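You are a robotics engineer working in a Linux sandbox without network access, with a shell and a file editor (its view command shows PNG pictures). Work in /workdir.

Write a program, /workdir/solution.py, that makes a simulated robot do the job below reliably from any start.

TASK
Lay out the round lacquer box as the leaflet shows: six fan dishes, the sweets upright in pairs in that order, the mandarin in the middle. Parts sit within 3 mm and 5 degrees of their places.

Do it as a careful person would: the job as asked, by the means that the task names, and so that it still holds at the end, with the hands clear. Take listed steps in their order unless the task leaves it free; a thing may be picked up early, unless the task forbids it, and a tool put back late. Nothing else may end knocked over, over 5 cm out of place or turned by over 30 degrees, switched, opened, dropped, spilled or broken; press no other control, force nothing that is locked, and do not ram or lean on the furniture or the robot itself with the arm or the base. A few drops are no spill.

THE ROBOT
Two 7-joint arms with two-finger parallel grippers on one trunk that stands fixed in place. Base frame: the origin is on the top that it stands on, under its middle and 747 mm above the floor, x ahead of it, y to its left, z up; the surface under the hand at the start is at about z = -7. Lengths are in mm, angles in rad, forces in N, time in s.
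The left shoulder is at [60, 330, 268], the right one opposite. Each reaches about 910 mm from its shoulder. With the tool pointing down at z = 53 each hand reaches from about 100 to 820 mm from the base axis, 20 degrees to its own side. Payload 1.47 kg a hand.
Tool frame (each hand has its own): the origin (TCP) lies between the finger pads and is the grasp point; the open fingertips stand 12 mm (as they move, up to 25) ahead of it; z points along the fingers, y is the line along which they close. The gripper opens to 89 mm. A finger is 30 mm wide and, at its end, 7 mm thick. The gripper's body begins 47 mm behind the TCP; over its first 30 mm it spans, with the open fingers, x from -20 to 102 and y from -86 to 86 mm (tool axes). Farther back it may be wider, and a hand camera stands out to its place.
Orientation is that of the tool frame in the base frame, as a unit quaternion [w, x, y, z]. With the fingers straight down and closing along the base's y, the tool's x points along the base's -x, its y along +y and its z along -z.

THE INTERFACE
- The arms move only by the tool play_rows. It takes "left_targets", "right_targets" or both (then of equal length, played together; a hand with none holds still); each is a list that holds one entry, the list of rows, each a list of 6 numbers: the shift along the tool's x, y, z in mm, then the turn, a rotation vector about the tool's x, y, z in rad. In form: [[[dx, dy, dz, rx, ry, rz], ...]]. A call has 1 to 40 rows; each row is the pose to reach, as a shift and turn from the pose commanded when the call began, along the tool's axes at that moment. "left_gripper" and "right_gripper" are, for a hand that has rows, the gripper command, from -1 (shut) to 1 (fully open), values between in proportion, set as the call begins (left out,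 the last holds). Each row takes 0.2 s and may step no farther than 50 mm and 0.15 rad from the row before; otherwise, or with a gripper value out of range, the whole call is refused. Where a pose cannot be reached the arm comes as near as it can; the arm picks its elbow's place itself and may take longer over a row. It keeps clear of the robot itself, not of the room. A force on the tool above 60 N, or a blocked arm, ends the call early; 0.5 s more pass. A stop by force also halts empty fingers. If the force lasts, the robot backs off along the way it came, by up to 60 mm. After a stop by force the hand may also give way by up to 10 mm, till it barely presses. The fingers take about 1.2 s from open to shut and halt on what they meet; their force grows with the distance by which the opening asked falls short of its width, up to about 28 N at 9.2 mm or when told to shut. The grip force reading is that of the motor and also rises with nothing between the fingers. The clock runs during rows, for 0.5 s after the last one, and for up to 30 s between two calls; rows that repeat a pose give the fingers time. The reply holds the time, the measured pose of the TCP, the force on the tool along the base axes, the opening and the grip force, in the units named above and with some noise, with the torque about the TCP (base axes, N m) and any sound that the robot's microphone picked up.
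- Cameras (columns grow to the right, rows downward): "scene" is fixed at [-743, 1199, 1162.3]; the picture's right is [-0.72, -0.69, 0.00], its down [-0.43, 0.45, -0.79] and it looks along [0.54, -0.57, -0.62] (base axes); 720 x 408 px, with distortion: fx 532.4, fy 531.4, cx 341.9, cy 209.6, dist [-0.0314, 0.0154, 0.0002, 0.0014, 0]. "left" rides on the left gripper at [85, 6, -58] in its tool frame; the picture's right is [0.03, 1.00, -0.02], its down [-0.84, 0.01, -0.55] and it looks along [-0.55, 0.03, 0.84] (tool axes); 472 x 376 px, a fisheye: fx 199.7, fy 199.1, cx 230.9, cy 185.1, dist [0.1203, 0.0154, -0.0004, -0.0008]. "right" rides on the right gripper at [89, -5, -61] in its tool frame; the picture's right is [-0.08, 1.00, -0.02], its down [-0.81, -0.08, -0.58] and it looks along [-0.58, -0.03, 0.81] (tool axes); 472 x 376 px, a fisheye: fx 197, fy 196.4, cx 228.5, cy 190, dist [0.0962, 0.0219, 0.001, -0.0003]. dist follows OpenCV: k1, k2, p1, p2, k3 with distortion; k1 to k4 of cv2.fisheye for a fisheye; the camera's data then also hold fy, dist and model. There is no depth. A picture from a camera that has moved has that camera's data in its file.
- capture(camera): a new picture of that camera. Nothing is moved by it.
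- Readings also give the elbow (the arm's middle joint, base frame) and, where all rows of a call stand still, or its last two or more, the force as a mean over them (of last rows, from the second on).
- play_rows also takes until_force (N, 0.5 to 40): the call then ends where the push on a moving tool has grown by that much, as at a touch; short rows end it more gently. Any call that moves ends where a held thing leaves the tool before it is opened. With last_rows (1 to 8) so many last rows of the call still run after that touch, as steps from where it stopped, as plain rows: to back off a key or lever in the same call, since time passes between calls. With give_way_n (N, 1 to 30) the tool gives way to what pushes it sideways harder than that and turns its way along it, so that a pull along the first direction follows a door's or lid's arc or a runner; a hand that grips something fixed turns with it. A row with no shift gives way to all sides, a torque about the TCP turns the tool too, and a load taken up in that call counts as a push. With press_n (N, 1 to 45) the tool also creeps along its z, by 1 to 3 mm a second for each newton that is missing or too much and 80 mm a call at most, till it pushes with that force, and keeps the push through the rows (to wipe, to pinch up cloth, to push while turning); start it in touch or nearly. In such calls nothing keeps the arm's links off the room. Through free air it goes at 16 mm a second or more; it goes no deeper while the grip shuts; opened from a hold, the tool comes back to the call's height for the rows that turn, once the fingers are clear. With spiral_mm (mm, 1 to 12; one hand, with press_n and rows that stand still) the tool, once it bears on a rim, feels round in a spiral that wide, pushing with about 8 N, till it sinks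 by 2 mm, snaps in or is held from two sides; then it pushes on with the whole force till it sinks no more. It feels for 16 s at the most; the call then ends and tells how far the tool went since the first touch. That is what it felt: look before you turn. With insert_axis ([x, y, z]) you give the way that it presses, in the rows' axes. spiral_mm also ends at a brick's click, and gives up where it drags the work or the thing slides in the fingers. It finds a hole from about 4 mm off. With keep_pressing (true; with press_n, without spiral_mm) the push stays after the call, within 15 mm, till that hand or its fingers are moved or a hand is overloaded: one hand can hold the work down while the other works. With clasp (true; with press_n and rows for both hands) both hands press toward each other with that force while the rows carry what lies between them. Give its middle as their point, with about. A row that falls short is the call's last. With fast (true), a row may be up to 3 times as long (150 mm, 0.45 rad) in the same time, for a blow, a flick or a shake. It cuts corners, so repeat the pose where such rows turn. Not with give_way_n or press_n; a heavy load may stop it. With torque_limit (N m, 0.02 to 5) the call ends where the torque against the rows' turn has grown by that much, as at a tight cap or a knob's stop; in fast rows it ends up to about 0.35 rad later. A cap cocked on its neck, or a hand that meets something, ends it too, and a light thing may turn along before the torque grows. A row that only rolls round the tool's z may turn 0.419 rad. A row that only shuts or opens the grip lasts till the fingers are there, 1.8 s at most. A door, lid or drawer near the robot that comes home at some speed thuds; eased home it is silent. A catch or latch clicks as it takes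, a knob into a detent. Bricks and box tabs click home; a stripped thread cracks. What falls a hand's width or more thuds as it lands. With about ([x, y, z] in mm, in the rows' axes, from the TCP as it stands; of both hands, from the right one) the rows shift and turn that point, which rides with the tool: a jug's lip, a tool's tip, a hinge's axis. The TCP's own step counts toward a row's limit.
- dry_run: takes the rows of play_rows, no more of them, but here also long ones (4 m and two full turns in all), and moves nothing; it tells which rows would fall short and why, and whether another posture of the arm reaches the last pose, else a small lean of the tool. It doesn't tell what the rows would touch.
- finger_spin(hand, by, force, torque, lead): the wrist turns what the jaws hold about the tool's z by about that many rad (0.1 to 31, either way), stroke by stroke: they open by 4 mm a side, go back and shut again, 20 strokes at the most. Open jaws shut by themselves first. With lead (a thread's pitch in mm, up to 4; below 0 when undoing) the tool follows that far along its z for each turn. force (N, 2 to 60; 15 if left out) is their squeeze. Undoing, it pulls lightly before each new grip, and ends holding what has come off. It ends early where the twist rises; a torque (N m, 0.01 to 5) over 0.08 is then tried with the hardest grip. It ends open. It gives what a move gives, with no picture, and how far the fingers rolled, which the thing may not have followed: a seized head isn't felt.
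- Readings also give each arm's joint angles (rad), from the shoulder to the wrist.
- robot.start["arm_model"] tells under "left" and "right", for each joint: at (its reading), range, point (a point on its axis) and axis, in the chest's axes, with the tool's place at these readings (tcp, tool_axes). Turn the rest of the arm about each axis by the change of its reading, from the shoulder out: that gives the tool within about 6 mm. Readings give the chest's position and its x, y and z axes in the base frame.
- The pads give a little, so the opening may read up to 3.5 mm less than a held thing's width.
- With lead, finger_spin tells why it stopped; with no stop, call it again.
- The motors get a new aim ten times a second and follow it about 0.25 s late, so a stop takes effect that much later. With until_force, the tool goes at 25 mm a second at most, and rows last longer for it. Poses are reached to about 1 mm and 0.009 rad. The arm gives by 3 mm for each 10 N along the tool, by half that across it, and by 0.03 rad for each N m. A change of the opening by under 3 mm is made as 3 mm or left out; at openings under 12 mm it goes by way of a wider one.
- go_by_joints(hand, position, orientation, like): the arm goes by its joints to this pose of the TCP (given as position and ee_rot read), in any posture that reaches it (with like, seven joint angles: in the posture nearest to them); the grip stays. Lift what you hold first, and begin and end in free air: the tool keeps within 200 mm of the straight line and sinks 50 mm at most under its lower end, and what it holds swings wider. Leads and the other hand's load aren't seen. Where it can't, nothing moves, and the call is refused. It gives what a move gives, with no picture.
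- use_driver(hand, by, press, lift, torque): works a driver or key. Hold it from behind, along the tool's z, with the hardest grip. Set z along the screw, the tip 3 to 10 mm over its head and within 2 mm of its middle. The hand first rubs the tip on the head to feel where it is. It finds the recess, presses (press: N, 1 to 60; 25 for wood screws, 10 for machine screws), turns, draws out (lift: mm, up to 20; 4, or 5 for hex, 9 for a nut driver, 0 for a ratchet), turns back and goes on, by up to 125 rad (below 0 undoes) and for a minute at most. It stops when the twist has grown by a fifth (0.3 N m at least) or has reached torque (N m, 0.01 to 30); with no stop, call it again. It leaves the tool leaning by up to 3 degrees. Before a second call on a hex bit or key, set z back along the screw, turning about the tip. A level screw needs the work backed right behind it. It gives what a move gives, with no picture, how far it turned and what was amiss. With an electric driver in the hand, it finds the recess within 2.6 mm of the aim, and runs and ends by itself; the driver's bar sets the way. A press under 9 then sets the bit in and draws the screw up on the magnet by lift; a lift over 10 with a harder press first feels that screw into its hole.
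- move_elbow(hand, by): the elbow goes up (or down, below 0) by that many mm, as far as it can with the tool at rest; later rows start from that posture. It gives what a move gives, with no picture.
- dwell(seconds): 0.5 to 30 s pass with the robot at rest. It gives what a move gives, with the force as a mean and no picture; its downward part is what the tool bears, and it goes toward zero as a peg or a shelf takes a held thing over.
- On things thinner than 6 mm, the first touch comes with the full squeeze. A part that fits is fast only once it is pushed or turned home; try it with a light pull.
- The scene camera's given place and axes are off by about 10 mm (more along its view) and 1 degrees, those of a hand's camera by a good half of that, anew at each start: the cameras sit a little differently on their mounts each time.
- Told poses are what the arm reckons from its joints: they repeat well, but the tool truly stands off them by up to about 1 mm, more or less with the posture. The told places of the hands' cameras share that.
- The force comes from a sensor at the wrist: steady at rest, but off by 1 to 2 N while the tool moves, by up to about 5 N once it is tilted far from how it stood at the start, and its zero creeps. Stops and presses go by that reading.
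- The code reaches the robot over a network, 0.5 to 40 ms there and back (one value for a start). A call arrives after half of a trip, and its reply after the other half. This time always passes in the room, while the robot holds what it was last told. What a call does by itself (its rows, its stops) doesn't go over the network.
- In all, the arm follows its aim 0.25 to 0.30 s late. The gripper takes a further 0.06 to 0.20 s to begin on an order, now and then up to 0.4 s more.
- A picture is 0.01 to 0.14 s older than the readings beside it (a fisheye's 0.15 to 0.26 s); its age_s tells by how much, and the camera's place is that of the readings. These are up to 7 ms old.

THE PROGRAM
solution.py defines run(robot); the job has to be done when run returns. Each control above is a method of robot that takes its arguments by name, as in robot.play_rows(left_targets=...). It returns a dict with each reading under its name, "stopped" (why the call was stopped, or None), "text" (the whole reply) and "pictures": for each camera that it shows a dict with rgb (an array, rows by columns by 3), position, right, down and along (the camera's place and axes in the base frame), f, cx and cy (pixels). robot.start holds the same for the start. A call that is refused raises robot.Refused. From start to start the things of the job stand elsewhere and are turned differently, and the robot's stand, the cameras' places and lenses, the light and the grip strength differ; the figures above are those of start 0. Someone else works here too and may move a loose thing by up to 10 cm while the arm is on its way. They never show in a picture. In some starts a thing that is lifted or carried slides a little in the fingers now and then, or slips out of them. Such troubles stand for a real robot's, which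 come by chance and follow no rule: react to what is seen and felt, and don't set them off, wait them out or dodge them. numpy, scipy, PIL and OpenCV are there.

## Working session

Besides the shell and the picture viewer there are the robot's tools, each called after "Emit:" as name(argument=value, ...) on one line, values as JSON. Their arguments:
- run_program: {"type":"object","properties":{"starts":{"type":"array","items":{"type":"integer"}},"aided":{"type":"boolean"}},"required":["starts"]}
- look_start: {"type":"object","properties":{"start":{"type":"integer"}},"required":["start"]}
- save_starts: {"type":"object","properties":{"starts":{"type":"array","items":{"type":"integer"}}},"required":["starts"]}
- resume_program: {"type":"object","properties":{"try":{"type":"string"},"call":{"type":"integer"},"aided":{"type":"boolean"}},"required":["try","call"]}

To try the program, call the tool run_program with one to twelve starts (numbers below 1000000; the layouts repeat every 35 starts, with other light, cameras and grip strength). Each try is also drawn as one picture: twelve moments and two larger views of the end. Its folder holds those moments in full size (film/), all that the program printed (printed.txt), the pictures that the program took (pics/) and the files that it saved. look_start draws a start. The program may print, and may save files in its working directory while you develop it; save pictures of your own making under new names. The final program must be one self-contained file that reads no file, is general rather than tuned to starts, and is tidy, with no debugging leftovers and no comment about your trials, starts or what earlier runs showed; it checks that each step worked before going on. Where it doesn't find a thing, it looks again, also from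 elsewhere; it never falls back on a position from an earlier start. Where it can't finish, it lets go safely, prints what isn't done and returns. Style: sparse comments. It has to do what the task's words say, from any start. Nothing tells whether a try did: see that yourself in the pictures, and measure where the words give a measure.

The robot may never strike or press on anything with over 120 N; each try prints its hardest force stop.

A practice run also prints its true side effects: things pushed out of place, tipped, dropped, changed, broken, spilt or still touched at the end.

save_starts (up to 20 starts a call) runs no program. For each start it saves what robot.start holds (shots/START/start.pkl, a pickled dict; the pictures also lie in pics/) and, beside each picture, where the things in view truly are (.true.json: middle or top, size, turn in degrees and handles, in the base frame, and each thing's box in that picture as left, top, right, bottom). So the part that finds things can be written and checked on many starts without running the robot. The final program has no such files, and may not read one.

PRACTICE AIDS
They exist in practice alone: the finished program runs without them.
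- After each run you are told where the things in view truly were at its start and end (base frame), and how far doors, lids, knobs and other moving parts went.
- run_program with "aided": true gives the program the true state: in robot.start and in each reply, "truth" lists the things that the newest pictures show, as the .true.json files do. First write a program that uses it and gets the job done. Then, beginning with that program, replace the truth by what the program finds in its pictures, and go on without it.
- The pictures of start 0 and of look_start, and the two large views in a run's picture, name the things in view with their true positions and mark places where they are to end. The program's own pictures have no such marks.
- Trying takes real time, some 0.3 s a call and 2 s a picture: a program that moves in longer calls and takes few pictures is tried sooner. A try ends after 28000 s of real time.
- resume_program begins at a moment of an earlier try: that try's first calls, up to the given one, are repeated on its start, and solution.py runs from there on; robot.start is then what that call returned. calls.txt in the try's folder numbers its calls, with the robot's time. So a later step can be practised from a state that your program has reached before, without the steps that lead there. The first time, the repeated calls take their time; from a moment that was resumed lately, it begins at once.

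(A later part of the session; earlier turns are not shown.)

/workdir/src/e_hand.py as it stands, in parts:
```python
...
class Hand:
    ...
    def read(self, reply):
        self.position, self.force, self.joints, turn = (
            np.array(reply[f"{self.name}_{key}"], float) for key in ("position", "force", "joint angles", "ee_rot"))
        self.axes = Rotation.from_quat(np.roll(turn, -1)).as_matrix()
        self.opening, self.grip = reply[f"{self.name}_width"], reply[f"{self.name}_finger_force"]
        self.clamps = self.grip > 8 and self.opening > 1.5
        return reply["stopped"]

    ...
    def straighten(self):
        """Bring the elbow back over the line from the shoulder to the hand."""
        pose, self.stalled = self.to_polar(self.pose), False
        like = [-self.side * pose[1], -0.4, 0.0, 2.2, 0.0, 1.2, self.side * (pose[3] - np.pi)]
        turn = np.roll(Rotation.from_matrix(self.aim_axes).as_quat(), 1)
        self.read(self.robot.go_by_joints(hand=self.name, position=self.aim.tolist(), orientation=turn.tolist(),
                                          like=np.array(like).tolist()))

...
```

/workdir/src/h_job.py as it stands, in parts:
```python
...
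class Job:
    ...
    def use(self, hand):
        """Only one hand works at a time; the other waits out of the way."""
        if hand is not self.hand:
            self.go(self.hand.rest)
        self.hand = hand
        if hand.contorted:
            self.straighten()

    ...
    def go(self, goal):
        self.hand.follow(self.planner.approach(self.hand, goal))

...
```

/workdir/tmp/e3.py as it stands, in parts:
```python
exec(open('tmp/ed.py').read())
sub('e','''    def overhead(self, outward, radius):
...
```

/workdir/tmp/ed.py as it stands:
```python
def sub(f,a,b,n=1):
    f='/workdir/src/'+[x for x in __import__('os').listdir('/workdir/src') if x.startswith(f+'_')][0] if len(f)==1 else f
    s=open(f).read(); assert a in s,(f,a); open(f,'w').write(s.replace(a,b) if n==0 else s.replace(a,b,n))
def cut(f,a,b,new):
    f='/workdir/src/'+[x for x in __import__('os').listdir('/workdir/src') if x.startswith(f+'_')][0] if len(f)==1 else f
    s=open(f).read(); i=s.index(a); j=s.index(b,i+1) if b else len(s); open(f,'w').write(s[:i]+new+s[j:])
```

Emit:
run_program(starts=[205], aided=true)

```text
start 205: the program ran to its end; ended at 287 s after 167 calls; force stops 0; side effects: none; picture: runs/047_start205/film.png
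truly, at the start (base frame, mm): round lacquer box middle [240.0, -434.0, -1.0], turned -94.0 degrees; fan dish middle [193.0, -220.0, 1.0], turned 162.0 degrees; fan dish middle [123.0, -70.0, 1.0], turned 39.0 degrees; fan dish middle [341.0, -240.0, 1.0], turned -95.0 degrees; fan dish middle [402.0, -73.0, 1.0], turned -72.0 degrees; fan dish middle [441.0, -179.0, 1.0], turned -89.0 degrees; fan dish middle [602.0, -102.0, 1.0], turned 53.0 degrees; sesame ball middle [247.0, -636.0, 7.0], turned 82.0 degrees; sesame ball middle [190.0, -687.0, 7.0], turned -46.0 degrees; green tea ball middle [335.0, -755.0, 7.0], turned -132.0 degrees; green tea ball middle [359.0, -633.0, 7.0], turned 130.0 degrees; cocoa cookie middle [264.0, -696.0, 2.0], turned 158.0 degrees; cocoa cookie middle [211.0, -775.0, 2.0], turned 44.0 degrees; rose coconut ball middle [308.0, -690.0, 7.0], turned 134.0 degrees; rose coconut ball middle [305.0, -624.0, 7.0], turned -180.0 degrees; almond cookie middle [377.0, -675.0, 2.0], turned -136.0 degrees
truly, at the end (base frame, mm): round lacquer box middle [240.0, -434.0, -1.0], turned -94.0 degrees; fan dish middle [193.0, -220.0, 1.0], turned 162.0 degrees; fan dish middle [123.0, -70.0, 1.0], turned 39.0 degrees; fan dish middle [341.0, -240.0, 1.0], turned -95.0 degrees; fan dish middle [402.0, -73.0, 1.0], turned -72.0 degrees; fan dish middle [441.0, -179.0, 1.0], turned -89.0 degrees; fan dish middle [602.0, -102.0, 1.0], turned 53.0 degrees; sesame ball middle [247.0, -636.0, 7.0], turned 82.0 degrees; sesame ball middle [190.0, -687.0, 7.0], turned -46.0 degrees; green tea ball middle [335.0, -755.0, 7.0], turned -132.0 degrees; green tea ball middle [359.0, -633.0, 7.0], turned 130.0 degrees; cocoa cookie middle [264.0,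 -696.0, 2.0], turned 158.0 degrees; cocoa cookie middle [211.0, -775.0, 2.0], turned 44.0 degrees; rose coconut ball middle [308.0, -690.0, 7.0], turned 134.0 degrees; rose coconut ball middle [305.0, -624.0, 7.0], turned -180.0 degrees; almond cookie middle [377.0, -675.0, 2.0], turned -136.0 degrees
unseen []
at [-203.9 -214.   100.1    1.6   -0. ]
the arm fell short
at [ -48.8 -157.2  330.     3.1    0. ] [ 0.5  0.6  1.7  1.7 -0.6  1.5  0.4]
end [375.9 157.5 330.2   3.1   0.3] [ 0.5 -0.6 -0.   2.4 -0.   1.1  0. ]
Not done: dish, 6 of 6 not in place
Not done: sesame ball, 2 of 2 not in place
Not done: green tea ball, 2 of 2 not in place
Not done: cocoa cookie, 2 of 2 not in place
Not done: rose coconut ball, 2 of 2 not in place
Not done: almond cookie, 2 of 2 not in place
Not done: taro swirl puff, 2 of 2 not in place
Not done: mandarin, 1 of 1 not in place
d - - - - - - s - - g - - c - - r - - a - - t - - m -
calls 168 pics 40 real 204 s, robot 185 s
```

```bash
cd /workdir && cat > tmp/e4.py <<'E'
exec(open('tmp/ed.py').read())
sub('h','''        if hand is not self.hand:
            self.go(self.hand.rest)
''','''        if self.hand.stalled:
            self.straighten()
        if hand is not self.hand:
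            self.go(self.hand.rest)
''')
E
python tmp/e4.py; ./mk
```

```text
2403 solution.py
```

Emit:
run_program(starts=[240,244,226,229,237,239,225,213,214,215,221,234], aided=true)

```text
start 240: the program ran to its end; ended at 1919 s after 1282 calls; force stops 0; side effects: none; picture: runs/048_start240/film.png
truly, at the start (base frame, mm): round lacquer box middle [240.0, -434.0, -1.0], turned -94.0 degrees; fan dish middle [193.0, -220.0, 1.0], turned 162.0 degrees; fan dish middle [123.0, -70.0, 1.0], turned 39.0 degrees; fan dish middle [341.0, -240.0, 1.0], turned -95.0 degrees; fan dish middle [402.0, -73.0, 1.0], turned -72.0 degrees; fan dish middle [441.0, -179.0, 1.0], turned -89.0 degrees; fan dish middle [602.0, -102.0, 1.0], turned 53.0 degrees; sesame ball middle [247.0, -636.0, 7.0], turned 82.0 degrees; sesame ball middle [190.0, -687.0, 7.0], turned -46.0 degrees; green tea ball middle [335.0, -755.0, 7.0], turned -132.0 degrees; green tea ball middle [359.0, -633.0, 7.0], turned 130.0 degrees; cocoa cookie middle [264.0, -696.0, 2.0], turned 158.0 degrees; cocoa cookie middle [211.0, -775.0, 2.0], turned 44.0 degrees; rose coconut ball middle [308.0, -690.0, 7.0], turned 134.0 degrees; rose coconut ball middle [305.0, -624.0, 7.0], turned -180.0 degrees; almond cookie middle [377.0, -675.0, 2.0], turned -136.0 degrees
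truly, at the end (base frame, mm): round lacquer box middle [239.0, -432.0, -1.0], turned -95.0 degrees; fan dish middle [245.0, -359.0, 8.0], turned -5.0 degrees; fan dish middle [180.0, -389.0, 8.0], turned 54.0 degrees; fan dish middle [305.0, -401.0, 8.0], turned -64.0 degrees; fan dish middle [232.0, -504.0, 8.0], turned 175.0 degrees; fan dish middle [299.0, -473.0, 8.0], turned -125.0 degrees; fan dish middle [173.0, -462.0, 8.0], turned 115.0 degrees; sesame ball middle [249.0, -508.0, 14.0], turned -16.0 degrees; sesame ball middle [215.0, -505.0, 14.0], turned -108.0 degrees; green tea ball middle [292.0, -489.0, 14.0], turned -160.0 degrees; green tea ball middle [311.0, -461.0, 14.0], turned -49.0 degrees; cocoa cookie middle [316.0, -414.0, 9.0], turned 96.0 degrees; cocoa cookie middle [300.0, -383.0, 9.0], turned 150.0 degrees; rose coconut ball middle [262.0, -357.0, 14.0], turned -158.0 degrees; rose coconut ball middle [228.0, -355.0, 14.0], turned 106.0 degrees; almond cookie middle [187.0, -373.0, 9.0], turned -64.0 degrees
d 0.2/0.7 0.3/0.8 0.4/0.4 0.6/0.8 0.4/1.5 0.6/0.7 s 0.7/1.3 0.5/1.6 g 0.8/1.3 0.8/0.5 c 0.5/1.9 1.3/1.1 r 0.5/1.3 0.8/0.4 a 0.4/1.0 0.7 t 1.1 0.9 m 0.4
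calls 1283 pics 211 real 1937 s, robot 1808 s

start 244: the program ran to its end; ended at 3894 s after 2761 calls; force stops 0; side effects: none; picture: runs/048_start244/film.png
truly, at the start (base frame, mm): round lacquer box middle [342.0, -468.0, 1.0], turned -85.0 degrees; fan dish middle [176.0, -251.0, 2.0], turned 3.0 degrees; fan dish middle [164.0, -111.0, 2.0], turned -109.0 degrees; fan dish middle [315.0, -252.0, 2.0], turned -80.0 degrees; fan dish middle [302.0, -90.0, 2.0], turned -74.0 degrees; fan dish middle [414.0, -255.0, 2.0], turned -90.0 degrees; fan dish middle [491.0, -101.0, 2.0], turned 164.0 degrees; sesame ball middle [327.0, -798.0, 9.0], turned -69.0 degrees; sesame ball middle [391.0, -670.0, 9.0], turned -163.0 degrees; green tea ball middle [189.0, -662.0, 9.0], turned -99.0 degrees; green tea ball middle [174.0, -791.0, 9.0], turned 46.0 degrees; cocoa cookie middle [325.0, -728.0, 4.0], turned -11.0 degrees; cocoa cookie middle [331.0, -670.0, 4.0], turned 127.0 degrees; rose coconut ball middle [381.0, -826.0, 9.0], turned -9.0 degrees; rose coconut ball middle [243.0, -784.0, 9.0], turned 140.0 degrees; almond cookie middle [209.0, -734.0, 4.0], turned 91.0 degrees
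truly, at the end (base frame, mm): round lacquer box middle [342.0, -468.0, 1.0], turned -85.0 degrees; fan dish middle [274.0, -517.0, 11.0], turned 125.0 degrees; fan dish middle [349.0, -551.0, 11.0], turned -175.0 degrees; fan dish middle [409.0, -420.0, 11.0], turned -54.0 degrees; fan dish middle [334.0, -386.0, 11.0], turned 5.0 degrees; fan dish middle [416.0, -502.0, 11.0], turned -115.0 degrees; fan dish middle [266.0, -434.0, 11.0], turned 65.0 degrees; sesame ball middle [368.0, -553.0, 18.0], turned -29.0 degrees; sesame ball middle [329.0, -557.0, 18.0], turned 175.0 degrees; green tea ball middle [428.0, -487.0, 18.0], turned -149.0 degrees; green tea ball middle [412.0, -523.0, 18.0], turned 45.0 degrees; cocoa cookie middle [423.0, -434.0, 12.0], turned 27.0 degrees; cocoa cookie middle [400.0, -402.0, 12.0], turned 160.0 degrees; rose coconut ball middle [353.0, -380.0, 18.0], turned 6.0 degrees; almond cookie middle [257.0, -450.0, 12.0], turned 92.0 degrees; almond cookie middle [271.0, -414.0, 12.0], turned -51.0 degrees
stopped in row 9 (right hand): the held thing left the tool; the commanded pose is now the measured one
the fingers met something beside the almond cookie
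the box is not where it was
stopped in row 22 (right hand): the held thing left the tool; the commanded pose is now the measured one
the mandarin is not where it was
the mandarin has not arrived
Giving up: a mandarin could not be placed
Not done: mandarin, 1 of 1 not in place
d 2.0/0.4 1.7/2.2 0.9/1.5 1.6/1.5 1.1/1.3 2.2/1.2 s 1.7/0.5 0.7/1.8 g 2.1/0.9 1.3/1.9 c 1.0/2.4 0.9/2.3 r 1.2/1.8 2.1/0.9 a 1.0 2.6/3.0 t 2.9 1.8 m -
calls 2762 pics 633 real 3243 s, robot 3034 s

start 226: the program ran to its end; ended at 1587 s after 1065 calls; force stops 0; side effects: none; picture: runs/048_start226/film.png
truly, at the start (base frame, mm): round lacquer box middle [345.0, 5.0, 5.0], turned -104.0 degrees; fan dish middle [145.0, 109.0, 7.0], turned -35.0 degrees; fan dish middle [193.0, 446.0, 7.0], turned -71.0 degrees; fan dish middle [284.0, 200.0, 7.0], turned -118.0 degrees; fan dish middle [371.0, 357.0, 7.0], turned -66.0 degrees; fan dish middle [413.0, 195.0, 7.0], turned -77.0 degrees; fan dish middle [520.0, 457.0, 7.0], turned 76.0 degrees; sesame ball middle [457.0, -238.0, 13.0], turned 102.0 degrees; sesame ball middle [271.0, -171.0, 13.0], turned 5.0 degrees; green tea ball middle [395.0, -283.0, 13.0], turned 39.0 degrees; green tea ball middle [333.0, -253.0, 13.0], turned -164.0 degrees; cocoa cookie middle [333.0, -171.0, 8.0], turned 43.0 degrees; cocoa cookie middle [440.0, -198.0, 8.0], turned 26.0 degrees; rose coconut ball middle [402.0, -228.0, 13.0], turned -17.0 degrees; rose coconut ball middle [393.0, -170.0, 13.0], turned -157.0 degrees; almond cookie middle [333.0, -299.0, 8.0], turned 132.0 degrees
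truly, at the end (base frame, mm): round lacquer box middle [345.0, 5.0, 5.0], turned -104.0 degrees; fan dish middle [363.0, 77.0, 14.0], turned -14.0 degrees; fan dish middle [275.0, -17.0, 14.0], turned 107.0 degrees; fan dish middle [416.0, 26.0, 14.0], turned -73.0 degrees; fan dish middle [399.0, -46.0, 14.0], turned -134.0 degrees; fan dish middle [329.0, -68.0, 14.0], turned 166.0 degrees; fan dish middle [292.0, 57.0, 14.0], turned 46.0 degrees; sesame ball middle [310.0, -65.0, 20.0], turned 116.0 degrees; sesame ball middle [344.0, -75.0, 20.0], turned -78.0 degrees; green tea ball middle [414.0, -37.0, 20.0], turned 82.0 degrees; green tea ball middle [390.0, -61.0, 20.0], turned -127.0 degrees; cocoa cookie middle [415.0, 43.0, 16.0], turned 42.0 degrees; cocoa cookie middle [424.0, 10.0, 16.0], turned 59.0 degrees; rose coconut ball middle [382.0, 76.0, 20.0], turned -50.0 degrees; rose coconut ball middle [347.0, 84.0, 20.0], turned -99.0 degrees; almond cookie middle [302.0, 72.0, 16.0], turned -156.0 degrees
the fingers met something beside the dish
d 1.2/2.2 0.2/0.8 1.0/0.8 0.5/0.2 0.9/0.6 1.1/2.2 s 1.4/1.9 0.6/0.4 g 0.4/1.8 1.1/0.9 c 0.8/1.2 0.5/0.8 r 0.7/0.7 0.7/1.2 a 0.2/0.6 1.4 t 0.7 0.7 m 0.2
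calls 1066 pics 172 real 1506 s, robot 1388 s

start 229: the program ran to its end; ended at 4958 s after 3544 calls; force stops 0; side effects: none; picture: runs/048_start229/film.png
truly, at the start (base frame, mm): round lacquer box middle [292.0, 108.0, 3.0], turned -108.0 degrees; fan dish middle [40.0, 184.0, 5.0], turned -17.0 degrees; fan dish middle [150.0, 429.0, 5.0], turned 174.0 degrees; fan dish middle [265.0, 347.0, 5.0], turned -66.0 degrees; fan dish middle [297.0, 468.0, 5.0], turned -66.0 degrees; fan dish middle [356.0, 343.0, 5.0], turned -93.0 degrees; fan dish middle [397.0, 545.0, 5.0], turned -80.0 degrees; sesame ball middle [170.0, -109.0, 11.0], turned 32.0 degrees; sesame ball middle [209.0, -166.0, 11.0], turned 75.0 degrees; green tea ball middle [314.0, -173.0, 11.0], turned 154.0 degrees; green tea ball middle [271.0, -168.0, 11.0], turned 111.0 degrees; cocoa cookie middle [326.0, -116.0, 6.0], turned 72.0 degrees; cocoa cookie middle [318.0, -234.0, 6.0], turned -13.0 degrees; rose coconut ball middle [395.0, -218.0, 11.0], turned 163.0 degrees; rose coconut ball middle [276.0, -219.0, 11.0], turned -74.0 degrees; almond cookie middle [182.0, -223.0, 6.0], turned -178.0 degrees
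truly, at the end (base frame, mm): round lacquer box middle [318.0, 160.0, 3.0], turned -109.0 degrees; fan dish middle [392.0, 173.0, 12.0], turned -80.0 degrees; fan dish middle [244.0, 147.0, 12.0], turned 101.0 degrees; fan dish middle [270.0, 218.0, 12.0], turned 41.0 degrees; fan dish middle [343.0, 231.0, 12.0], turned -19.0 degrees; fan dish middle [366.0, 102.0, 12.0], turned -139.0 degrees; fan dish middle [292.0, 89.0, 12.0], turned 161.0 degrees; sesame ball middle [274.0, 93.0, 18.0], turned 7.0 degrees; sesame ball middle [308.0, 80.0, 18.0], turned 116.0 degrees; green tea ball middle [382.0, 112.0, 18.0], turned 175.0 degrees; green tea ball middle [355.0, 89.0, 18.0], turned 146.0 degrees; cocoa cookie middle [400.0, 156.0, 14.0], turned 78.0 degrees; cocoa cookie middle [392.0, 191.0, 14.0], turned -22.0 degrees; rose coconut ball middle [328.0, 239.0, 18.0], turned 150.0 degrees; rose coconut ball middle [361.0, 228.0, 18.0], turned -15.0 degrees; almond cookie middle [254.0, 209.0, 14.0], turned 64.0 degrees
the box has been moved
the almond cookie is not where it was
the arm fell short
stopped in row 5 (left hand): the held thing left the tool; the commanded pose is now the measured one
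the dish does not go into its place
the fingers met something beside the almond cookie
d 1.1/1.5 0.8/1.8 1.0/1.4 2.0/0.5 0.8/1.8 1.0/1.4 s 0.6/1.9 0.9/1.6 g 0.5/1.0 0.5/1.5 c 1.3/1.7 0.5/1.9 r 0.5/0.6 0.7/2.1 a 0.3 0.4/2.0 t 0.9 0.8 m 1.6
calls 3545 pics 843 real 4311 s, robot 4014 s

start 237: the program ran to its end; ended at 1439 s after 964 calls; force stops 0; side effects: none; picture: runs/048_start237/film.png
truly, at the start (base frame, mm): round lacquer box middle [353.0, 92.0, 9.0], turned -94.0 degrees; fan dish middle [150.0, 204.0, 10.0], turned -173.0 degrees; fan dish middle [278.0, 514.0, 10.0], turned 72.0 degrees; fan dish middle [247.0, 286.0, 10.0], turned -105.0 degrees; fan dish middle [393.0, 441.0, 10.0], turned -102.0 degrees; fan dish middle [402.0, 306.0, 10.0], turned 95.0 degrees; fan dish middle [527.0, 429.0, 10.0], turned -78.0 degrees; sesame ball middle [469.0, -98.0, 17.0], turned -20.0 degrees; sesame ball middle [286.0, -230.0, 17.0], turned -54.0 degrees; green tea ball middle [382.0, -117.0, 17.0], turned 130.0 degrees; green tea ball middle [354.0, -230.0, 17.0], turned 44.0 degrees; cocoa cookie middle [312.0, -171.0, 12.0], turned 46.0 degrees; cocoa cookie middle [453.0, -155.0, 12.0], turned 102.0 degrees; rose coconut ball middle [265.0, -162.0, 17.0], turned -170.0 degrees; rose coconut ball middle [373.0, -171.0, 17.0], turned 167.0 degrees; almond cookie middle [409.0, -246.0, 12.0], turned 43.0 degrees
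truly, at the end (base frame, mm): round lacquer box middle [353.0, 92.0, 9.0], turned -94.0 degrees; fan dish middle [358.0, 170.0, 18.0], turned -4.0 degrees; fan dish middle [289.0, 136.0, 18.0], turned 55.0 degrees; fan dish middle [418.0, 49.0, 18.0], turned -124.0 degrees; fan dish middle [347.0, 15.0, 18.0], turned 176.0 degrees; fan dish middle [283.0, 59.0, 18.0], turned 116.0 degrees; fan dish middle [423.0, 127.0, 18.0], turned -64.0 degrees; sesame ball middle [366.0, 9.0, 24.0], turned 3.0 degrees; sesame ball middle [329.0, 12.0, 24.0], turned 17.0 degrees; green tea ball middle [411.0, 31.0, 24.0], turned 106.0 degrees; green tea ball middle [432.0, 62.0, 24.0], turned -14.0 degrees; cocoa cookie middle [434.0, 111.0, 19.0], turned 104.0 degrees; cocoa cookie middle [418.0, 144.0, 19.0], turned 49.0 degrees; rose coconut ball middle [340.0, 175.0, 24.0], turned 174.0 degrees; rose coconut ball middle [377.0, 172.0, 24.0], turned -151.0 degrees; almond cookie middle [275.0, 123.0, 19.0], turned 7.0 degrees
stopped in row 5 (left hand): the held thing left the tool; the commanded pose is now the measured one
the fingers met something beside the sesame ball
d 0.5/1.5 1.0/1.0 0.7/0.9 1.3/0.6 0.6/1.2 0.8/1.6 s 0.7/1.1 1.3/0.6 g 0.2/0.9 0.4/0.3 c 0.9/1.4 0.9/1.4 r 0.6/1.1 0.5/0.6 a 0.2 0.7/1.2 t 1.5 1.4 m 0.9
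calls 965 pics 147 real 1354 s, robot 1247 s

start 239: the program ran to its end; ended at 1579 s after 1043 calls; force stops 0; side effects: none; picture: runs/048_start239/film.png
truly, at the start (base frame, mm): round lacquer box middle [304.0, -468.0, 3.0], turned -108.0 degrees; fan dish middle [163.0, -339.0, 4.0], turned -83.0 degrees; fan dish middle [194.0, -158.0, 4.0], turned 0.0 degrees; fan dish middle [318.0, -283.0, 4.0], turned -80.0 degrees; fan dish middle [310.0, -47.0, 4.0], turned -16.0 degrees; fan dish middle [412.0, -262.0, 4.0], turned -97.0 degrees; fan dish middle [436.0, -85.0, 4.0], turned 143.0 degrees; sesame ball middle [221.0, -729.0, 11.0], turned -87.0 degrees; sesame ball middle [379.0, -708.0, 11.0], turned -55.0 degrees; green tea ball middle [260.0, -781.0, 11.0], turned 172.0 degrees; green tea ball middle [240.0, -657.0, 11.0], turned -143.0 degrees; cocoa cookie middle [306.0, -779.0, 6.0], turned -104.0 degrees; cocoa cookie middle [153.0, -710.0, 6.0], turned -155.0 degrees; rose coconut ball middle [166.0, -789.0, 11.0], turned -3.0 degrees; rose coconut ball middle [290.0, -627.0, 11.0], turned -171.0 degrees; almond cookie middle [348.0, -753.0, 6.0], turned 136.0 degrees
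truly, at the end (base frame, mm): round lacquer box middle [304.0, -468.0, 3.0], turned -108.0 degrees; fan dish middle [253.0, -411.0, 12.0], turned 42.0 degrees; fan dish middle [328.0, -395.0, 12.0], turned -17.0 degrees; fan dish middle [379.0, -452.0, 12.0], turned -78.0 degrees; fan dish middle [230.0, -485.0, 12.0], turned 102.0 degrees; fan dish middle [357.0, -524.0, 12.0], turned -137.0 degrees; fan dish middle [282.0, -541.0, 12.0], turned 163.0 degrees; sesame ball middle [298.0, -549.0, 18.0], turned -69.0 degrees; sesame ball middle [263.0, -539.0, 18.0], turned 87.0 degrees; green tea ball middle [372.0, -514.0, 18.0], turned -155.0 degrees; green tea ball middle [345.0, -539.0, 18.0], turned -127.0 degrees; cocoa cookie middle [378.0, -433.0, 14.0], turned -93.0 degrees; cocoa cookie middle [386.0, -468.0, 14.0], turned -70.0 degrees; rose coconut ball middle [311.0, -386.0, 18.0], turned -38.0 degrees; rose coconut ball middle [346.0, -397.0, 18.0], turned 160.0 degrees; almond cookie middle [264.0, -396.0, 14.0], turned 60.0 degrees
the dish does not go into its place
d 1.6/1.7 0.8/2.1 0.5/0.4 0.4/0.6 0.6/0.3 1.7/1.3 s 0.9/1.4 1.1/1.4 g 0.2/1.4 0.7/1.3 c 0.9/1.4 0.6/0.5 r 0.5/0.7 0.5/0.3 a 0.5/0.3 0.9 t 0.8 0.1 m 0.6
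calls 1044 pics 143 real 1475 s, robot 1377 s

start 225: the program ran to its end; ended at 1776 s after 1201 calls; force stops 0; side effects: none; picture: runs/048_start225/film.png
truly, at the start (base frame, mm): round lacquer box middle [254.0, -395.0, 1.0], turned 168.0 degrees; fan dish middle [234.0, -180.0, 3.0], turned -83.0 degrees; fan dish middle [218.0, 2.0, 3.0], turned -89.0 degrees; fan dish middle [331.0, -201.0, 3.0], turned -96.0 degrees; fan dish middle [318.0, -5.0, 3.0], turned -89.0 degrees; fan dish middle [479.0, -205.0, 3.0], turned -97.0 degrees; fan dish middle [438.0, -4.0, 3.0], turned 64.0 degrees; sesame ball middle [368.0, -584.0, 9.0], turned 18.0 degrees; sesame ball middle [370.0, -636.0, 9.0], turned -6.0 degrees; green tea ball middle [200.0, -720.0, 9.0], turned 175.0 degrees; green tea ball middle [299.0, -581.0, 9.0], turned -42.0 degrees; cocoa cookie middle [244.0, -677.0, 4.0], turned -92.0 degrees; cocoa cookie middle [290.0, -698.0, 4.0], turned 9.0 degrees; rose coconut ball middle [274.0, -649.0, 9.0], turned -57.0 degrees; rose coconut ball middle [245.0, -583.0, 9.0], turned 155.0 degrees; almond cookie middle [154.0, -675.0, 4.0], turned 52.0 degrees
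truly, at the end (base frame, mm): round lacquer box middle [244.0, -392.0, 1.0], turned 170.0 degrees; fan dish middle [291.0, -336.0, 10.0], turned -40.0 degrees; fan dish middle [217.0, -323.0, 10.0], turned 21.0 degrees; fan dish middle [317.0, -405.0, 10.0], turned -100.0 degrees; fan dish middle [197.0, -450.0, 10.0], turned 141.0 degrees; fan dish middle [268.0, -462.0, 10.0], turned -160.0 degrees; fan dish middle [170.0, -379.0, 10.0], turned 80.0 degrees; sesame ball middle [285.0, -459.0, 16.0], turned -140.0 degrees; sesame ball middle [252.0, -471.0, 16.0], turned -125.0 degrees; green tea ball middle [317.0, -423.0, 16.0], turned 155.0 degrees; green tea ball middle [322.0, -389.0, 16.0], turned 149.0 degrees; cocoa cookie middle [306.0, -345.0, 11.0], turned -17.0 degrees; cocoa cookie middle [280.0, -323.0, 11.0], turned 78.0 degrees; rose coconut ball middle [233.0, -314.0, 16.0], turned 24.0 degrees; rose coconut ball middle [200.0, -326.0, 16.0], turned 108.0 degrees; almond cookie middle [171.0, -361.0, 11.0], turned -76.0 degrees
stopped in row 6 (right hand): the held thing left the tool; the commanded pose is now the measured one
d 1.1/1.4 0.3/0.2 0.8/0.8 1.3/1.8 0.6/1.2 1.6/1.5 s 1.0/1.7 0.7/2.3 g 0.5/0.2 1.0/1.9 c 0.8/1.8 0.6/1.9 r 0.7/1.6 0.7/1.0 a 0.6/0.2 0.8 t 0.3 1.1 m 1.3
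calls 1202 pics 186 real 1807 s, robot 1701 s

start 213: the program ran to its end; ended at 1781 s after 1200 calls; force stops 0; side effects: none; picture: runs/048_start213/film.png
truly, at the start (base frame, mm): round lacquer box middle [293.0, -293.0, 8.0], turned -96.0 degrees; fan dish middle [219.0, -77.0, 10.0], turned 107.0 degrees; fan dish middle [185.0, 82.0, 10.0], turned 154.0 degrees; fan dish middle [65.0, -151.0, 10.0], turned 116.0 degrees; fan dish middle [314.0, 95.0, 10.0], turned -86.0 degrees; fan dish middle [347.0, -44.0, 10.0], turned -104.0 degrees; fan dish middle [499.0, 119.0, 10.0], turned -92.0 degrees; sesame ball middle [323.0, -540.0, 16.0], turned -81.0 degrees; sesame ball middle [274.0, -633.0, 16.0], turned 7.0 degrees; green tea ball middle [416.0, -477.0, 16.0], turned -2.0 degrees; green tea ball middle [385.0, -549.0, 16.0], turned 6.0 degrees; cocoa cookie middle [254.0, -547.0, 11.0], turned -70.0 degrees; cocoa cookie middle [388.0, -623.0, 11.0], turned 103.0 degrees; rose coconut ball middle [204.0, -563.0, 16.0], turned -144.0 degrees; rose coconut ball middle [287.0, -472.0, 16.0], turned 151.0 degrees; almond cookie middle [206.0, -608.0, 11.0], turned -37.0 degrees
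truly, at the end (base frame, mm): round lacquer box middle [294.0, -292.0, 8.0], turned -96.0 degrees; fan dish middle [302.0, -212.0, 18.0], turned -6.0 degrees; fan dish middle [358.0, -340.0, 18.0], turned -125.0 degrees; fan dish middle [219.0, -324.0, 18.0], turned 114.0 degrees; fan dish middle [228.0, -245.0, 18.0], turned 54.0 degrees; fan dish middle [368.0, -259.0, 18.0], turned -66.0 degrees; fan dish middle [285.0, -373.0, 18.0], turned 174.0 degrees; sesame ball middle [304.0, -379.0, 25.0], turned -51.0 degrees; sesame ball middle [266.0, -373.0, 25.0], turned -41.0 degrees; green tea ball middle [350.0, -356.0, 25.0], turned -13.0 degrees; green tea ball middle [373.0, -326.0, 25.0], turned 44.0 degrees; cocoa cookie middle [378.0, -275.0, 20.0], turned -22.0 degrees; cocoa cookie middle [363.0, -241.0, 20.0], turned 138.0 degrees; rose coconut ball middle [322.0, -210.0, 25.0], turned -81.0 degrees; rose coconut ball middle [284.0, -206.0, 25.0], turned 82.0 degrees; almond cookie middle [237.0, -227.0, 20.0], turned -139.0 degrees
the arm fell short
the rose coconut ball has not arrived
d 1.0/1.1 0.7/1.3 0.3/0.5 0.3/0.4 0.8/0.9 0.8/1.6 s 1.3/1.0 1.0/1.1 g 1.2/1.6 0.3/0.8 c 1.0/1.2 0.7/1.2 r 0.2/0.2 1.1/0.6 a 0.7/0.4 1.0 t 0.6 1.1 m 1.2
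calls 1201 pics 174 real 1688 s, robot 1578 s

start 214: the program ran to its end; ended at 1795 s after 1185 calls; force stops 0; side effects: none; picture: runs/048_start214/film.png
truly, at the start (base frame, mm): round lacquer box middle [353.0, 191.0, 1.0], turned -86.0 degrees; fan dish middle [119.0, 209.0, 3.0], turned -63.0 degrees; fan dish middle [217.0, 511.0, 3.0], turned -114.0 degrees; fan dish middle [312.0, 419.0, 3.0], turned -82.0 degrees; fan dish middle [317.0, 566.0, 3.0], turned -103.0 degrees; fan dish middle [452.0, 431.0, 3.0], turned 158.0 degrees; fan dish middle [462.0, 536.0, 3.0], turned -106.0 degrees; sesame ball middle [114.0, -120.0, 9.0], turned 69.0 degrees; sesame ball middle [125.0, -68.0, 9.0], turned -82.0 degrees; green tea ball middle [200.0, -162.0, 9.0], turned 57.0 degrees; green tea ball middle [171.0, -115.0, 9.0], turned 178.0 degrees; cocoa cookie middle [302.0, -11.0, 4.0], turned 163.0 degrees; cocoa cookie middle [146.0, -155.0, 4.0], turned 146.0 degrees; rose coconut ball middle [334.0, -70.0, 9.0], turned 38.0 degrees; rose coconut ball middle [279.0, -142.0, 9.0], turned 98.0 degrees; almond cookie middle [241.0, -24.0, 4.0], turned 0.0 degrees
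truly, at the end (base frame, mm): round lacquer box middle [351.0, 187.0, 1.0], turned -85.0 degrees; fan dish middle [345.0, 261.0, 10.0], turned 6.0 degrees; fan dish middle [412.0, 229.0, 10.0], turned -55.0 degrees; fan dish middle [286.0, 220.0, 10.0], turned 65.0 degrees; fan dish middle [418.0, 157.0, 10.0], turned -115.0 degrees; fan dish middle [291.0, 146.0, 10.0], turned 125.0 degrees; fan dish middle [358.0, 115.0, 10.0], turned -175.0 degrees; sesame ball middle [340.0, 109.0, 16.0], turned 41.0 degrees; sesame ball middle [376.0, 112.0, 16.0], turned -60.0 degrees; green tea ball middle [413.0, 139.0, 16.0], turned 94.0 degrees; green tea ball middle [429.0, 170.0, 16.0], turned 157.0 degrees; cocoa cookie middle [424.0, 216.0, 11.0], turned 19.0 degrees; cocoa cookie middle [404.0, 245.0, 11.0], turned 57.0 degrees; rose coconut ball middle [328.0, 262.0, 16.0], turned 24.0 degrees; rose coconut ball middle [362.0, 266.0, 16.0], turned 150.0 degrees; almond cookie middle [274.0, 204.0, 11.0], turned 130.0 degrees
stopped in row 9 (left hand): the held thing left the tool; the commanded pose is now the measured one
the dish does not go into its place
the dish does not go into its place
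d 0.6/1.4 0.6/1.1 0.7/0.8 0.7/0.8 0.7/2.5 0.7/1.2 s 0.3/0.4 0.8/0.6 g 0.3/0.8 0.4/0.8 c 0.4/0.8 0.7/0.8 r 0.7/0.6 0.3/1.5 a 0.6 1.1/0.7 t 0.7 1.0 m 1.2
calls 1186 pics 178 real 1705 s, robot 1597 s

start 215: the program ran to its end; ended at 1450 s after 965 calls; force stops 0; side effects: none; picture: runs/048_start215/film.png
truly, at the start (base frame, mm): round lacquer box middle [328.0, -308.0, -1.0], turned -94.0 degrees; fan dish middle [164.0, -119.0, 1.0], turned 17.0 degrees; fan dish middle [169.0, 42.0, 1.0], turned -105.0 degrees; fan dish middle [355.0, -118.0, 1.0], turned -93.0 degrees; fan dish middle [278.0, 12.0, 1.0], turned -94.0 degrees; fan dish middle [446.0, -69.0, 1.0], turned 66.0 degrees; fan dish middle [597.0, 0.0, 1.0], turned 157.0 degrees; sesame ball middle [251.0, -637.0, 7.0], turned -56.0 degrees; sesame ball middle [360.0, -571.0, 7.0], turned -100.0 degrees; green tea ball middle [190.0, -565.0, 7.0], turned -169.0 degrees; green tea ball middle [273.0, -526.0, 7.0], turned 12.0 degrees; cocoa cookie middle [335.0, -538.0, 2.0], turned 179.0 degrees; cocoa cookie middle [156.0, -497.0, 2.0], turned 130.0 degrees; rose coconut ball middle [327.0, -657.0, 7.0], turned 18.0 degrees; rose coconut ball middle [219.0, -614.0, 7.0], turned 105.0 degrees; almond cookie middle [286.0, -576.0, 2.0], turned 43.0 degrees
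truly, at the end (base frame, mm): round lacquer box middle [328.0, -308.0, -1.0], turned -94.0 degrees; fan dish middle [334.0, -234.0, 8.0], turned -5.0 degrees; fan dish middle [324.0, -383.0, 8.0], turned 176.0 degrees; fan dish middle [394.0, -276.0, 8.0], turned -64.0 degrees; fan dish middle [390.0, -350.0, 8.0], turned -124.0 degrees; fan dish middle [266.0, -267.0, 8.0], turned 55.0 degrees; fan dish middle [262.0, -341.0, 8.0], turned 116.0 degrees; sesame ball middle [340.0, -387.0, 14.0], turned -153.0 degrees; sesame ball middle [306.0, -386.0, 14.0], turned -117.0 degrees; green tea ball middle [383.0, -366.0, 14.0], turned -156.0 degrees; green tea ball middle [403.0, -337.0, 14.0], turned -23.0 degrees; cocoa cookie middle [404.0, -290.0, 10.0], turned -139.0 degrees; cocoa cookie middle [390.0, -258.0, 10.0], turned 30.0 degrees; rose coconut ball middle [351.0, -233.0, 14.0], turned 92.0 degrees; rose coconut ball middle [316.0, -229.0, 14.0], turned 83.0 degrees; almond cookie middle [273.0, -250.0, 10.0], turned 96.0 degrees
stopped in row 5 (right hand): the held thing left the tool; the commanded pose is now the measured one
d 1.0/1.3 0.6/0.2 0.8/1.4 1.0/1.0 0.4/0.7 0.9/1.2 s 0.4/1.9 0.6/0.7 g 0.3/0.8 0.3/0.2 c 1.5/2.3 0.5/0.7 r 0.4/1.9 0.3/0.7 a 0.5/0.8 0.3 t 0.6 0.2 m 0.5
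calls 966 pics 137 real 1352 s, robot 1256 s

start 221: the program ran to its end; ended at 1531 s after 1017 calls; force stops 0; side effects: none; picture: runs/048_start221/film.png
truly, at the start (base frame, mm): round lacquer box middle [296.0, -356.0, 1.0], turned -99.0 degrees; fan dish middle [210.0, -89.0, 3.0], turned -19.0 degrees; fan dish middle [88.0, 100.0, 3.0], turned 178.0 degrees; fan dish middle [330.0, -157.0, 3.0], turned -104.0 degrees; fan dish middle [334.0, -3.0, 3.0], turned -94.0 degrees; fan dish middle [422.0, -140.0, 3.0], turned -108.0 degrees; fan dish middle [468.0, -26.0, 3.0], turned -86.0 degrees; sesame ball middle [327.0, -568.0, 9.0], turned -163.0 degrees; sesame ball middle [387.0, -570.0, 9.0], turned 127.0 degrees; green tea ball middle [192.0, -615.0, 9.0], turned 90.0 degrees; green tea ball middle [394.0, -621.0, 9.0], turned 97.0 degrees; cocoa cookie middle [309.0, -678.0, 4.0], turned -108.0 degrees; cocoa cookie middle [368.0, -682.0, 4.0], turned -167.0 degrees; rose coconut ball middle [231.0, -547.0, 9.0], turned 18.0 degrees; rose coconut ball middle [240.0, -612.0, 9.0], turned 113.0 degrees; almond cookie middle [329.0, -620.0, 4.0], turned -51.0 degrees
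truly, at the end (base frame, mm): round lacquer box middle [292.0, -353.0, 1.0], turned -95.0 degrees; fan dish middle [299.0, -270.0, 11.0], turned -5.0 degrees; fan dish middle [217.0, -388.0, 11.0], turned 115.0 degrees; fan dish middle [359.0, -400.0, 11.0], turned -125.0 degrees; fan dish middle [225.0, -305.0, 11.0], turned 55.0 degrees; fan dish middle [367.0, -318.0, 11.0], turned -65.0 degrees; fan dish middle [284.0, -435.0, 11.0], turned 176.0 degrees; sesame ball middle [264.0, -437.0, 18.0], turned -178.0 degrees; sesame ball middle [303.0, -439.0, 18.0], turned 166.0 degrees; green tea ball middle [374.0, -387.0, 18.0], turned 92.0 degrees; green tea ball middle [350.0, -418.0, 18.0], turned 69.0 degrees; cocoa cookie middle [361.0, -299.0, 12.0], turned -175.0 degrees; cocoa cookie middle [378.0, -335.0, 12.0], turned -162.0 degrees; rose coconut ball middle [280.0, -265.0, 18.0], turned -26.0 degrees; rose coconut ball middle [320.0, -268.0, 18.0], turned -180.0 degrees; almond cookie middle [210.0, -319.0, 12.0], turned -66.0 degrees
stopped in row 5 (right hand): the held thing left the tool; the commanded pose is now the measured one
the fingers met something beside the cocoa cookie
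d 0.7/1.2 1.0/1.5 1.3/0.6 0.9/0.3 0.4/1.3 1.0/0.6 s 0.8/1.3 1.2/3.1 g 0.7/2.5 0.7/1.2 c 0.9/1.8 1.2/2.0 r 0.3/0.4 0.3/0.9 a 0.8 0.3/1.2 t 0.8 0.6 m 1.3
calls 1018 pics 152 real 1498 s, robot 1411 s

start 234: the program ran to its end; ended at 1831 s after 1198 calls; force stops 0; side effects: none; picture: runs/048_start234/film.png
truly, at the start (base frame, mm): round lacquer box middle [261.0, -348.0, 4.0], turned -81.0 degrees; fan dish middle [105.0, -130.0, 5.0], turned -13.0 degrees; fan dish middle [158.0, 57.0, 5.0], turned 74.0 degrees; fan dish middle [307.0, -113.0, 5.0], turned -95.0 degrees; fan dish middle [317.0, 22.0, 5.0], turned -122.0 degrees; fan dish middle [595.0, -85.0, 5.0], turned 106.0 degrees; fan dish middle [456.0, -8.0, 5.0], turned 84.0 degrees; sesame ball middle [112.0, -708.0, 12.0], turned -154.0 degrees; sesame ball middle [290.0, -634.0, 12.0], turned 127.0 degrees; green tea ball middle [239.0, -614.0, 12.0], turned 82.0 degrees; green tea ball middle [171.0, -632.0, 12.0], turned 148.0 degrees; cocoa cookie middle [266.0, -685.0, 7.0], turned 45.0 degrees; cocoa cookie middle [121.0, -588.0, 7.0], turned 154.0 degrees; rose coconut ball middle [307.0, -693.0, 12.0], turned 32.0 degrees; rose coconut ball middle [245.0, -572.0, 12.0], turned 171.0 degrees; almond cookie middle [112.0, -642.0, 7.0], turned -160.0 degrees
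truly, at the end (base frame, mm): round lacquer box middle [252.0, -344.0, 4.0], turned -84.0 degrees; fan dish middle [190.0, -388.0, 13.0], turned 126.0 degrees; fan dish middle [243.0, -268.0, 13.0], turned 6.0 degrees; fan dish middle [314.0, -298.0, 13.0], turned -54.0 degrees; fan dish middle [323.0, -374.0, 13.0], turned -113.0 degrees; fan dish middle [182.0, -312.0, 13.0], turned 66.0 degrees; fan dish middle [260.0, -420.0, 13.0], turned -174.0 degrees; sesame ball middle [278.0, -420.0, 20.0], turned 37.0 degrees; sesame ball middle [243.0, -424.0, 20.0], turned -144.0 degrees; green tea ball middle [318.0, -393.0, 20.0], turned 83.0 degrees; green tea ball middle [333.0, -359.0, 20.0], turned 88.0 degrees; cocoa cookie middle [327.0, -311.0, 15.0], turned -37.0 degrees; cocoa cookie middle [306.0, -282.0, 15.0], turned -155.0 degrees; rose coconut ball middle [224.0, -265.0, 20.0], turned -17.0 degrees; rose coconut ball middle [260.0, -261.0, 20.0], turned -55.0 degrees; almond cookie middle [171.0, -327.0, 15.0], turned -124.0 degrees
d 0.7/0.4 1.1/1.5 0.2/0.9 0.9/1.0 0.6/0.8 0.7/1.1 s 1.5/2.2 1.3/2.3 g 0.3/0.7 0.1/0.8 c 0.4/1.3 0.6/0.4 r 1.3/2.3 1.2/1.4 a 0.6 0.6/1.2 t 0.6 0.9 m 0.7
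calls 1199 pics 176 real 1814 s, robot 1709 s
```

```bash
cd /workdir; f=runs/048_start244/notes.txt; n=$(grep -n "PLAN manda" $f | head -1 | cut -d: -f1); grep "detect mandarin" $f | head -1 | cut -c1-200; tail -n +$n $f | grep -vE " track [^m]| box True| MISS [^m]" | cut -c1-200 | head -60
```

```text
91/p26 detect mandarin (array([ 342.6, -470.1,    0.1]), 650) unseen ssggccrraatt ['m1.00[ 310.8 -924.6    0. ]']
1744/p377 PLAN manda right 0.65 [ 310.7 -925.1   40.2    4.3    0. ] () [ 341.5 -467.5   47.5    2.     0. ] [  0.    0.  -40.2] 69.85
1748/p378  track manda True 1.00 1.47 1.14 
1750/p378  lower -0.86 [-0.6 -0.5 -1. ] None
1752/p378  grip 51.85 54.50 6.80
1754/p378  STOP stopped in row 22 (right hand): the held thing left the tool; the commanded pose is now the measured one [-0.6 -0.5 -1.4]
1759/p378 PRINT Trying again: stopped in row 22 (right hand): the held thing left the tool; the commanded pose is now the measured one
1768/p378  lower -0.16 [-0.6 -0.5 -0.7] None
1770/p378  grip 63.85 63.50 0.00
1776/p378  straighten [ 0.5 -0.6 -0.   2.4 -0.   1.1  0. ]
1783/p380 GUESS manda [ 341.5 -467.5   -1.1] ['[ 347.9 -481.8    8.4]0.62']
1798/p385 CONFIRM manda False [ 346.3 -479.9   11.4] None lean0 s0.34 4.32 true None
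1804/p387 GUESS manda [ 310.8 -925.6   -0. ] []
1810/p389 GUESS manda [ 289.8 -740.5    0. ] ['[ 334.4 -584.3   12.6]0.70']
1813/p389  straighten [ 0.5 -0.6 -0.   2.4 -0.   1.1  0. ]
1828/p394 CONFIRM manda False [ 334.4 -579.     8.2] None lean0 s0.23 6.31 true None
1854/p406 detect dish (array([ 341.3, -468.8,   -0.3]), 650) unseen m []
1854/p406 detect mandarin (array([ 341.3, -468.8,   -0.3]), 650) unseen  ['m0.94[ 358.9 -479.6    8.4]']
1854/p406  track manda False 0.91  0.13 
1861/p408  track manda False 0.47   
1870/p411 GUESS manda [ 341.3 -468.8   -0.3] ['[ 360.1 -478.8    8.4]0.95', '[ 532.6 -485.9    0. ]0.86', '[ 537.  -621.1    0. ]0.85', '[ 403.1 -424.3   12.6]0.91']
1873/p411  straighten [ 0.5 -0.6 -0.   2.4 -0.   1.1  0. ]
1888/p416 CONFIRM manda False [ 361.1 -478.2   14.7] None lean0 s0.25 6.80 true None
1906/p421 CONFIRM manda False [ 533.1 -478.5   44.6] None lean0 s0.25 6.80 true None
1924/p426 CONFIRM manda False [ 534.2 -603.5   37.8] None lean0 s0.25 6.80 true None
1930/p428 GUESS manda [ 289.8 -740.5    0. ] []
1936/p430 GUESS manda [ 342.  -468.1   -1.2] ['[ 348.2 -482.1    8.4]0.60']
1951/p435 CONFIRM manda False [ 346.8 -479.2   10.9] None lean0 s0.35 4.35 true None
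1978/p447 detect dish (array([ 341.3, -469. ,   -0.2]), 650) unseen m []
1978/p447 detect mandarin (array([ 341.3, -469. ,   -0.2]), 650) unseen  ['m0.95[ 343.1 -488.3    8.4]']
1978/p447  track manda False 0.97  0.21 
1985/p449  track manda False 0.51   
1991/p451 GUESS manda [ 341.3 -469.    -0.2] ['[ 343.3 -487.1    8.4]0.97', '[ 537.1 -621.8    0. ]0.90', '[ 529.1 -485.3    0. ]0.88', '[ 406.5 -423.6   12.6]0.89']
1994/p451  straighten [ 0.5 -0.6 -0.   2.4 -0.   1.1  0. ]
2009/p456 CONFIRM manda False [ 344.9 -480.8   12. ] None lean0 s0.34 6.65 true None
2026/p461 CONFIRM manda False [ 534.4 -603.8   38.3] None lean0 s0.30 6.65 true None
2048/p466 CONFIRM manda False [ 529.1 -481.1   46.7] None lean0 s0.24 6.65 true None
2054/p468 GUESS manda [ 289.8 -740.5    0. ] ['[ 342.1 -579.6   12.6]0.65']
2069/p473 CONFIRM manda False [ 345.8 -569.    -1.4] None lean0 s0.28 6.34 true None
2075/p475 GUESS manda [ 341.4 -468.6   -1.2] ['[ 349.  -482.7    8.4]0.67']
2090/p480 CONFIRM manda False [ 346.4 -479.8   11. ] None lean0 s0.35 4.32 true None
2117/p492 detect dish (array([ 341.2, -469. ,   -0.1]), 650) unseen m []
2117/p492 detect mandarin (array([ 341.2, -469. ,   -0.1]), 650) unseen  ['m0.88[ 344.8 -480.     8.4]']
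2117/p492  track manda True 0.88 0.56 0.28 
2119/p492 PLAN manda right 0.34 [ 344.8 -480.    48.7    2.7    0. ] None [ 188.  -560.    40.2    3.2    0. ] [  0.    0.  -40.2] 69.85
2123/p493  track manda True 0.64 1.20 0.53 
2125/p493  lower 0.59 [-1.1 -0.6 -0.9] None
2127/p493  grip 51.85 53.10 3.70
2129/p493  held None
2130/p493  lower 0.25 [-1.  -0.5 -1.6] None
2132/p493  lower 1.55 [-0.4 -0.5 -1.1] stopped in row 4 (right hand):
2134/p493  grip 64.85 65.20 0.10
2145/p495 GUESS manda [ 188. -560.    0.] ['[ 184.7 -556.5    0. ]0.57']
2160/p500 CONFIRM manda True [ 184.9 -557.    -0. ] None lean0 s0.44 0.62 true None
2161/p500 PLAN manda right 0.24 [ 184.9 -557.    40.2    0.7    0. ] () [ 341.3 -468.7   48.2    0.5    0. ] [  0.    0.  -40.2] 69.85
2165/p501  track manda False 0.56   
2168/p502  track manda False 0.47   
2168/p502 PRINT Trying again: the mandarin is not where it was
2178/p504 GUESS manda [ 184.9 -557.    -0. ] ['[ 185. -557.    0.]0.55']
2193/p509 CONFIRM manda True [ 184.7 -557.1   -0. ] None lean0 s0.44 0.62 true None
2194/p509 PLAN manda right 0.27 [ 184.7 -557.1   40.2    1.5    0. ] () [ 341.3 -468.7   48.2    0.5    0. ] [  0.    0.  -40.2] 69.85
```

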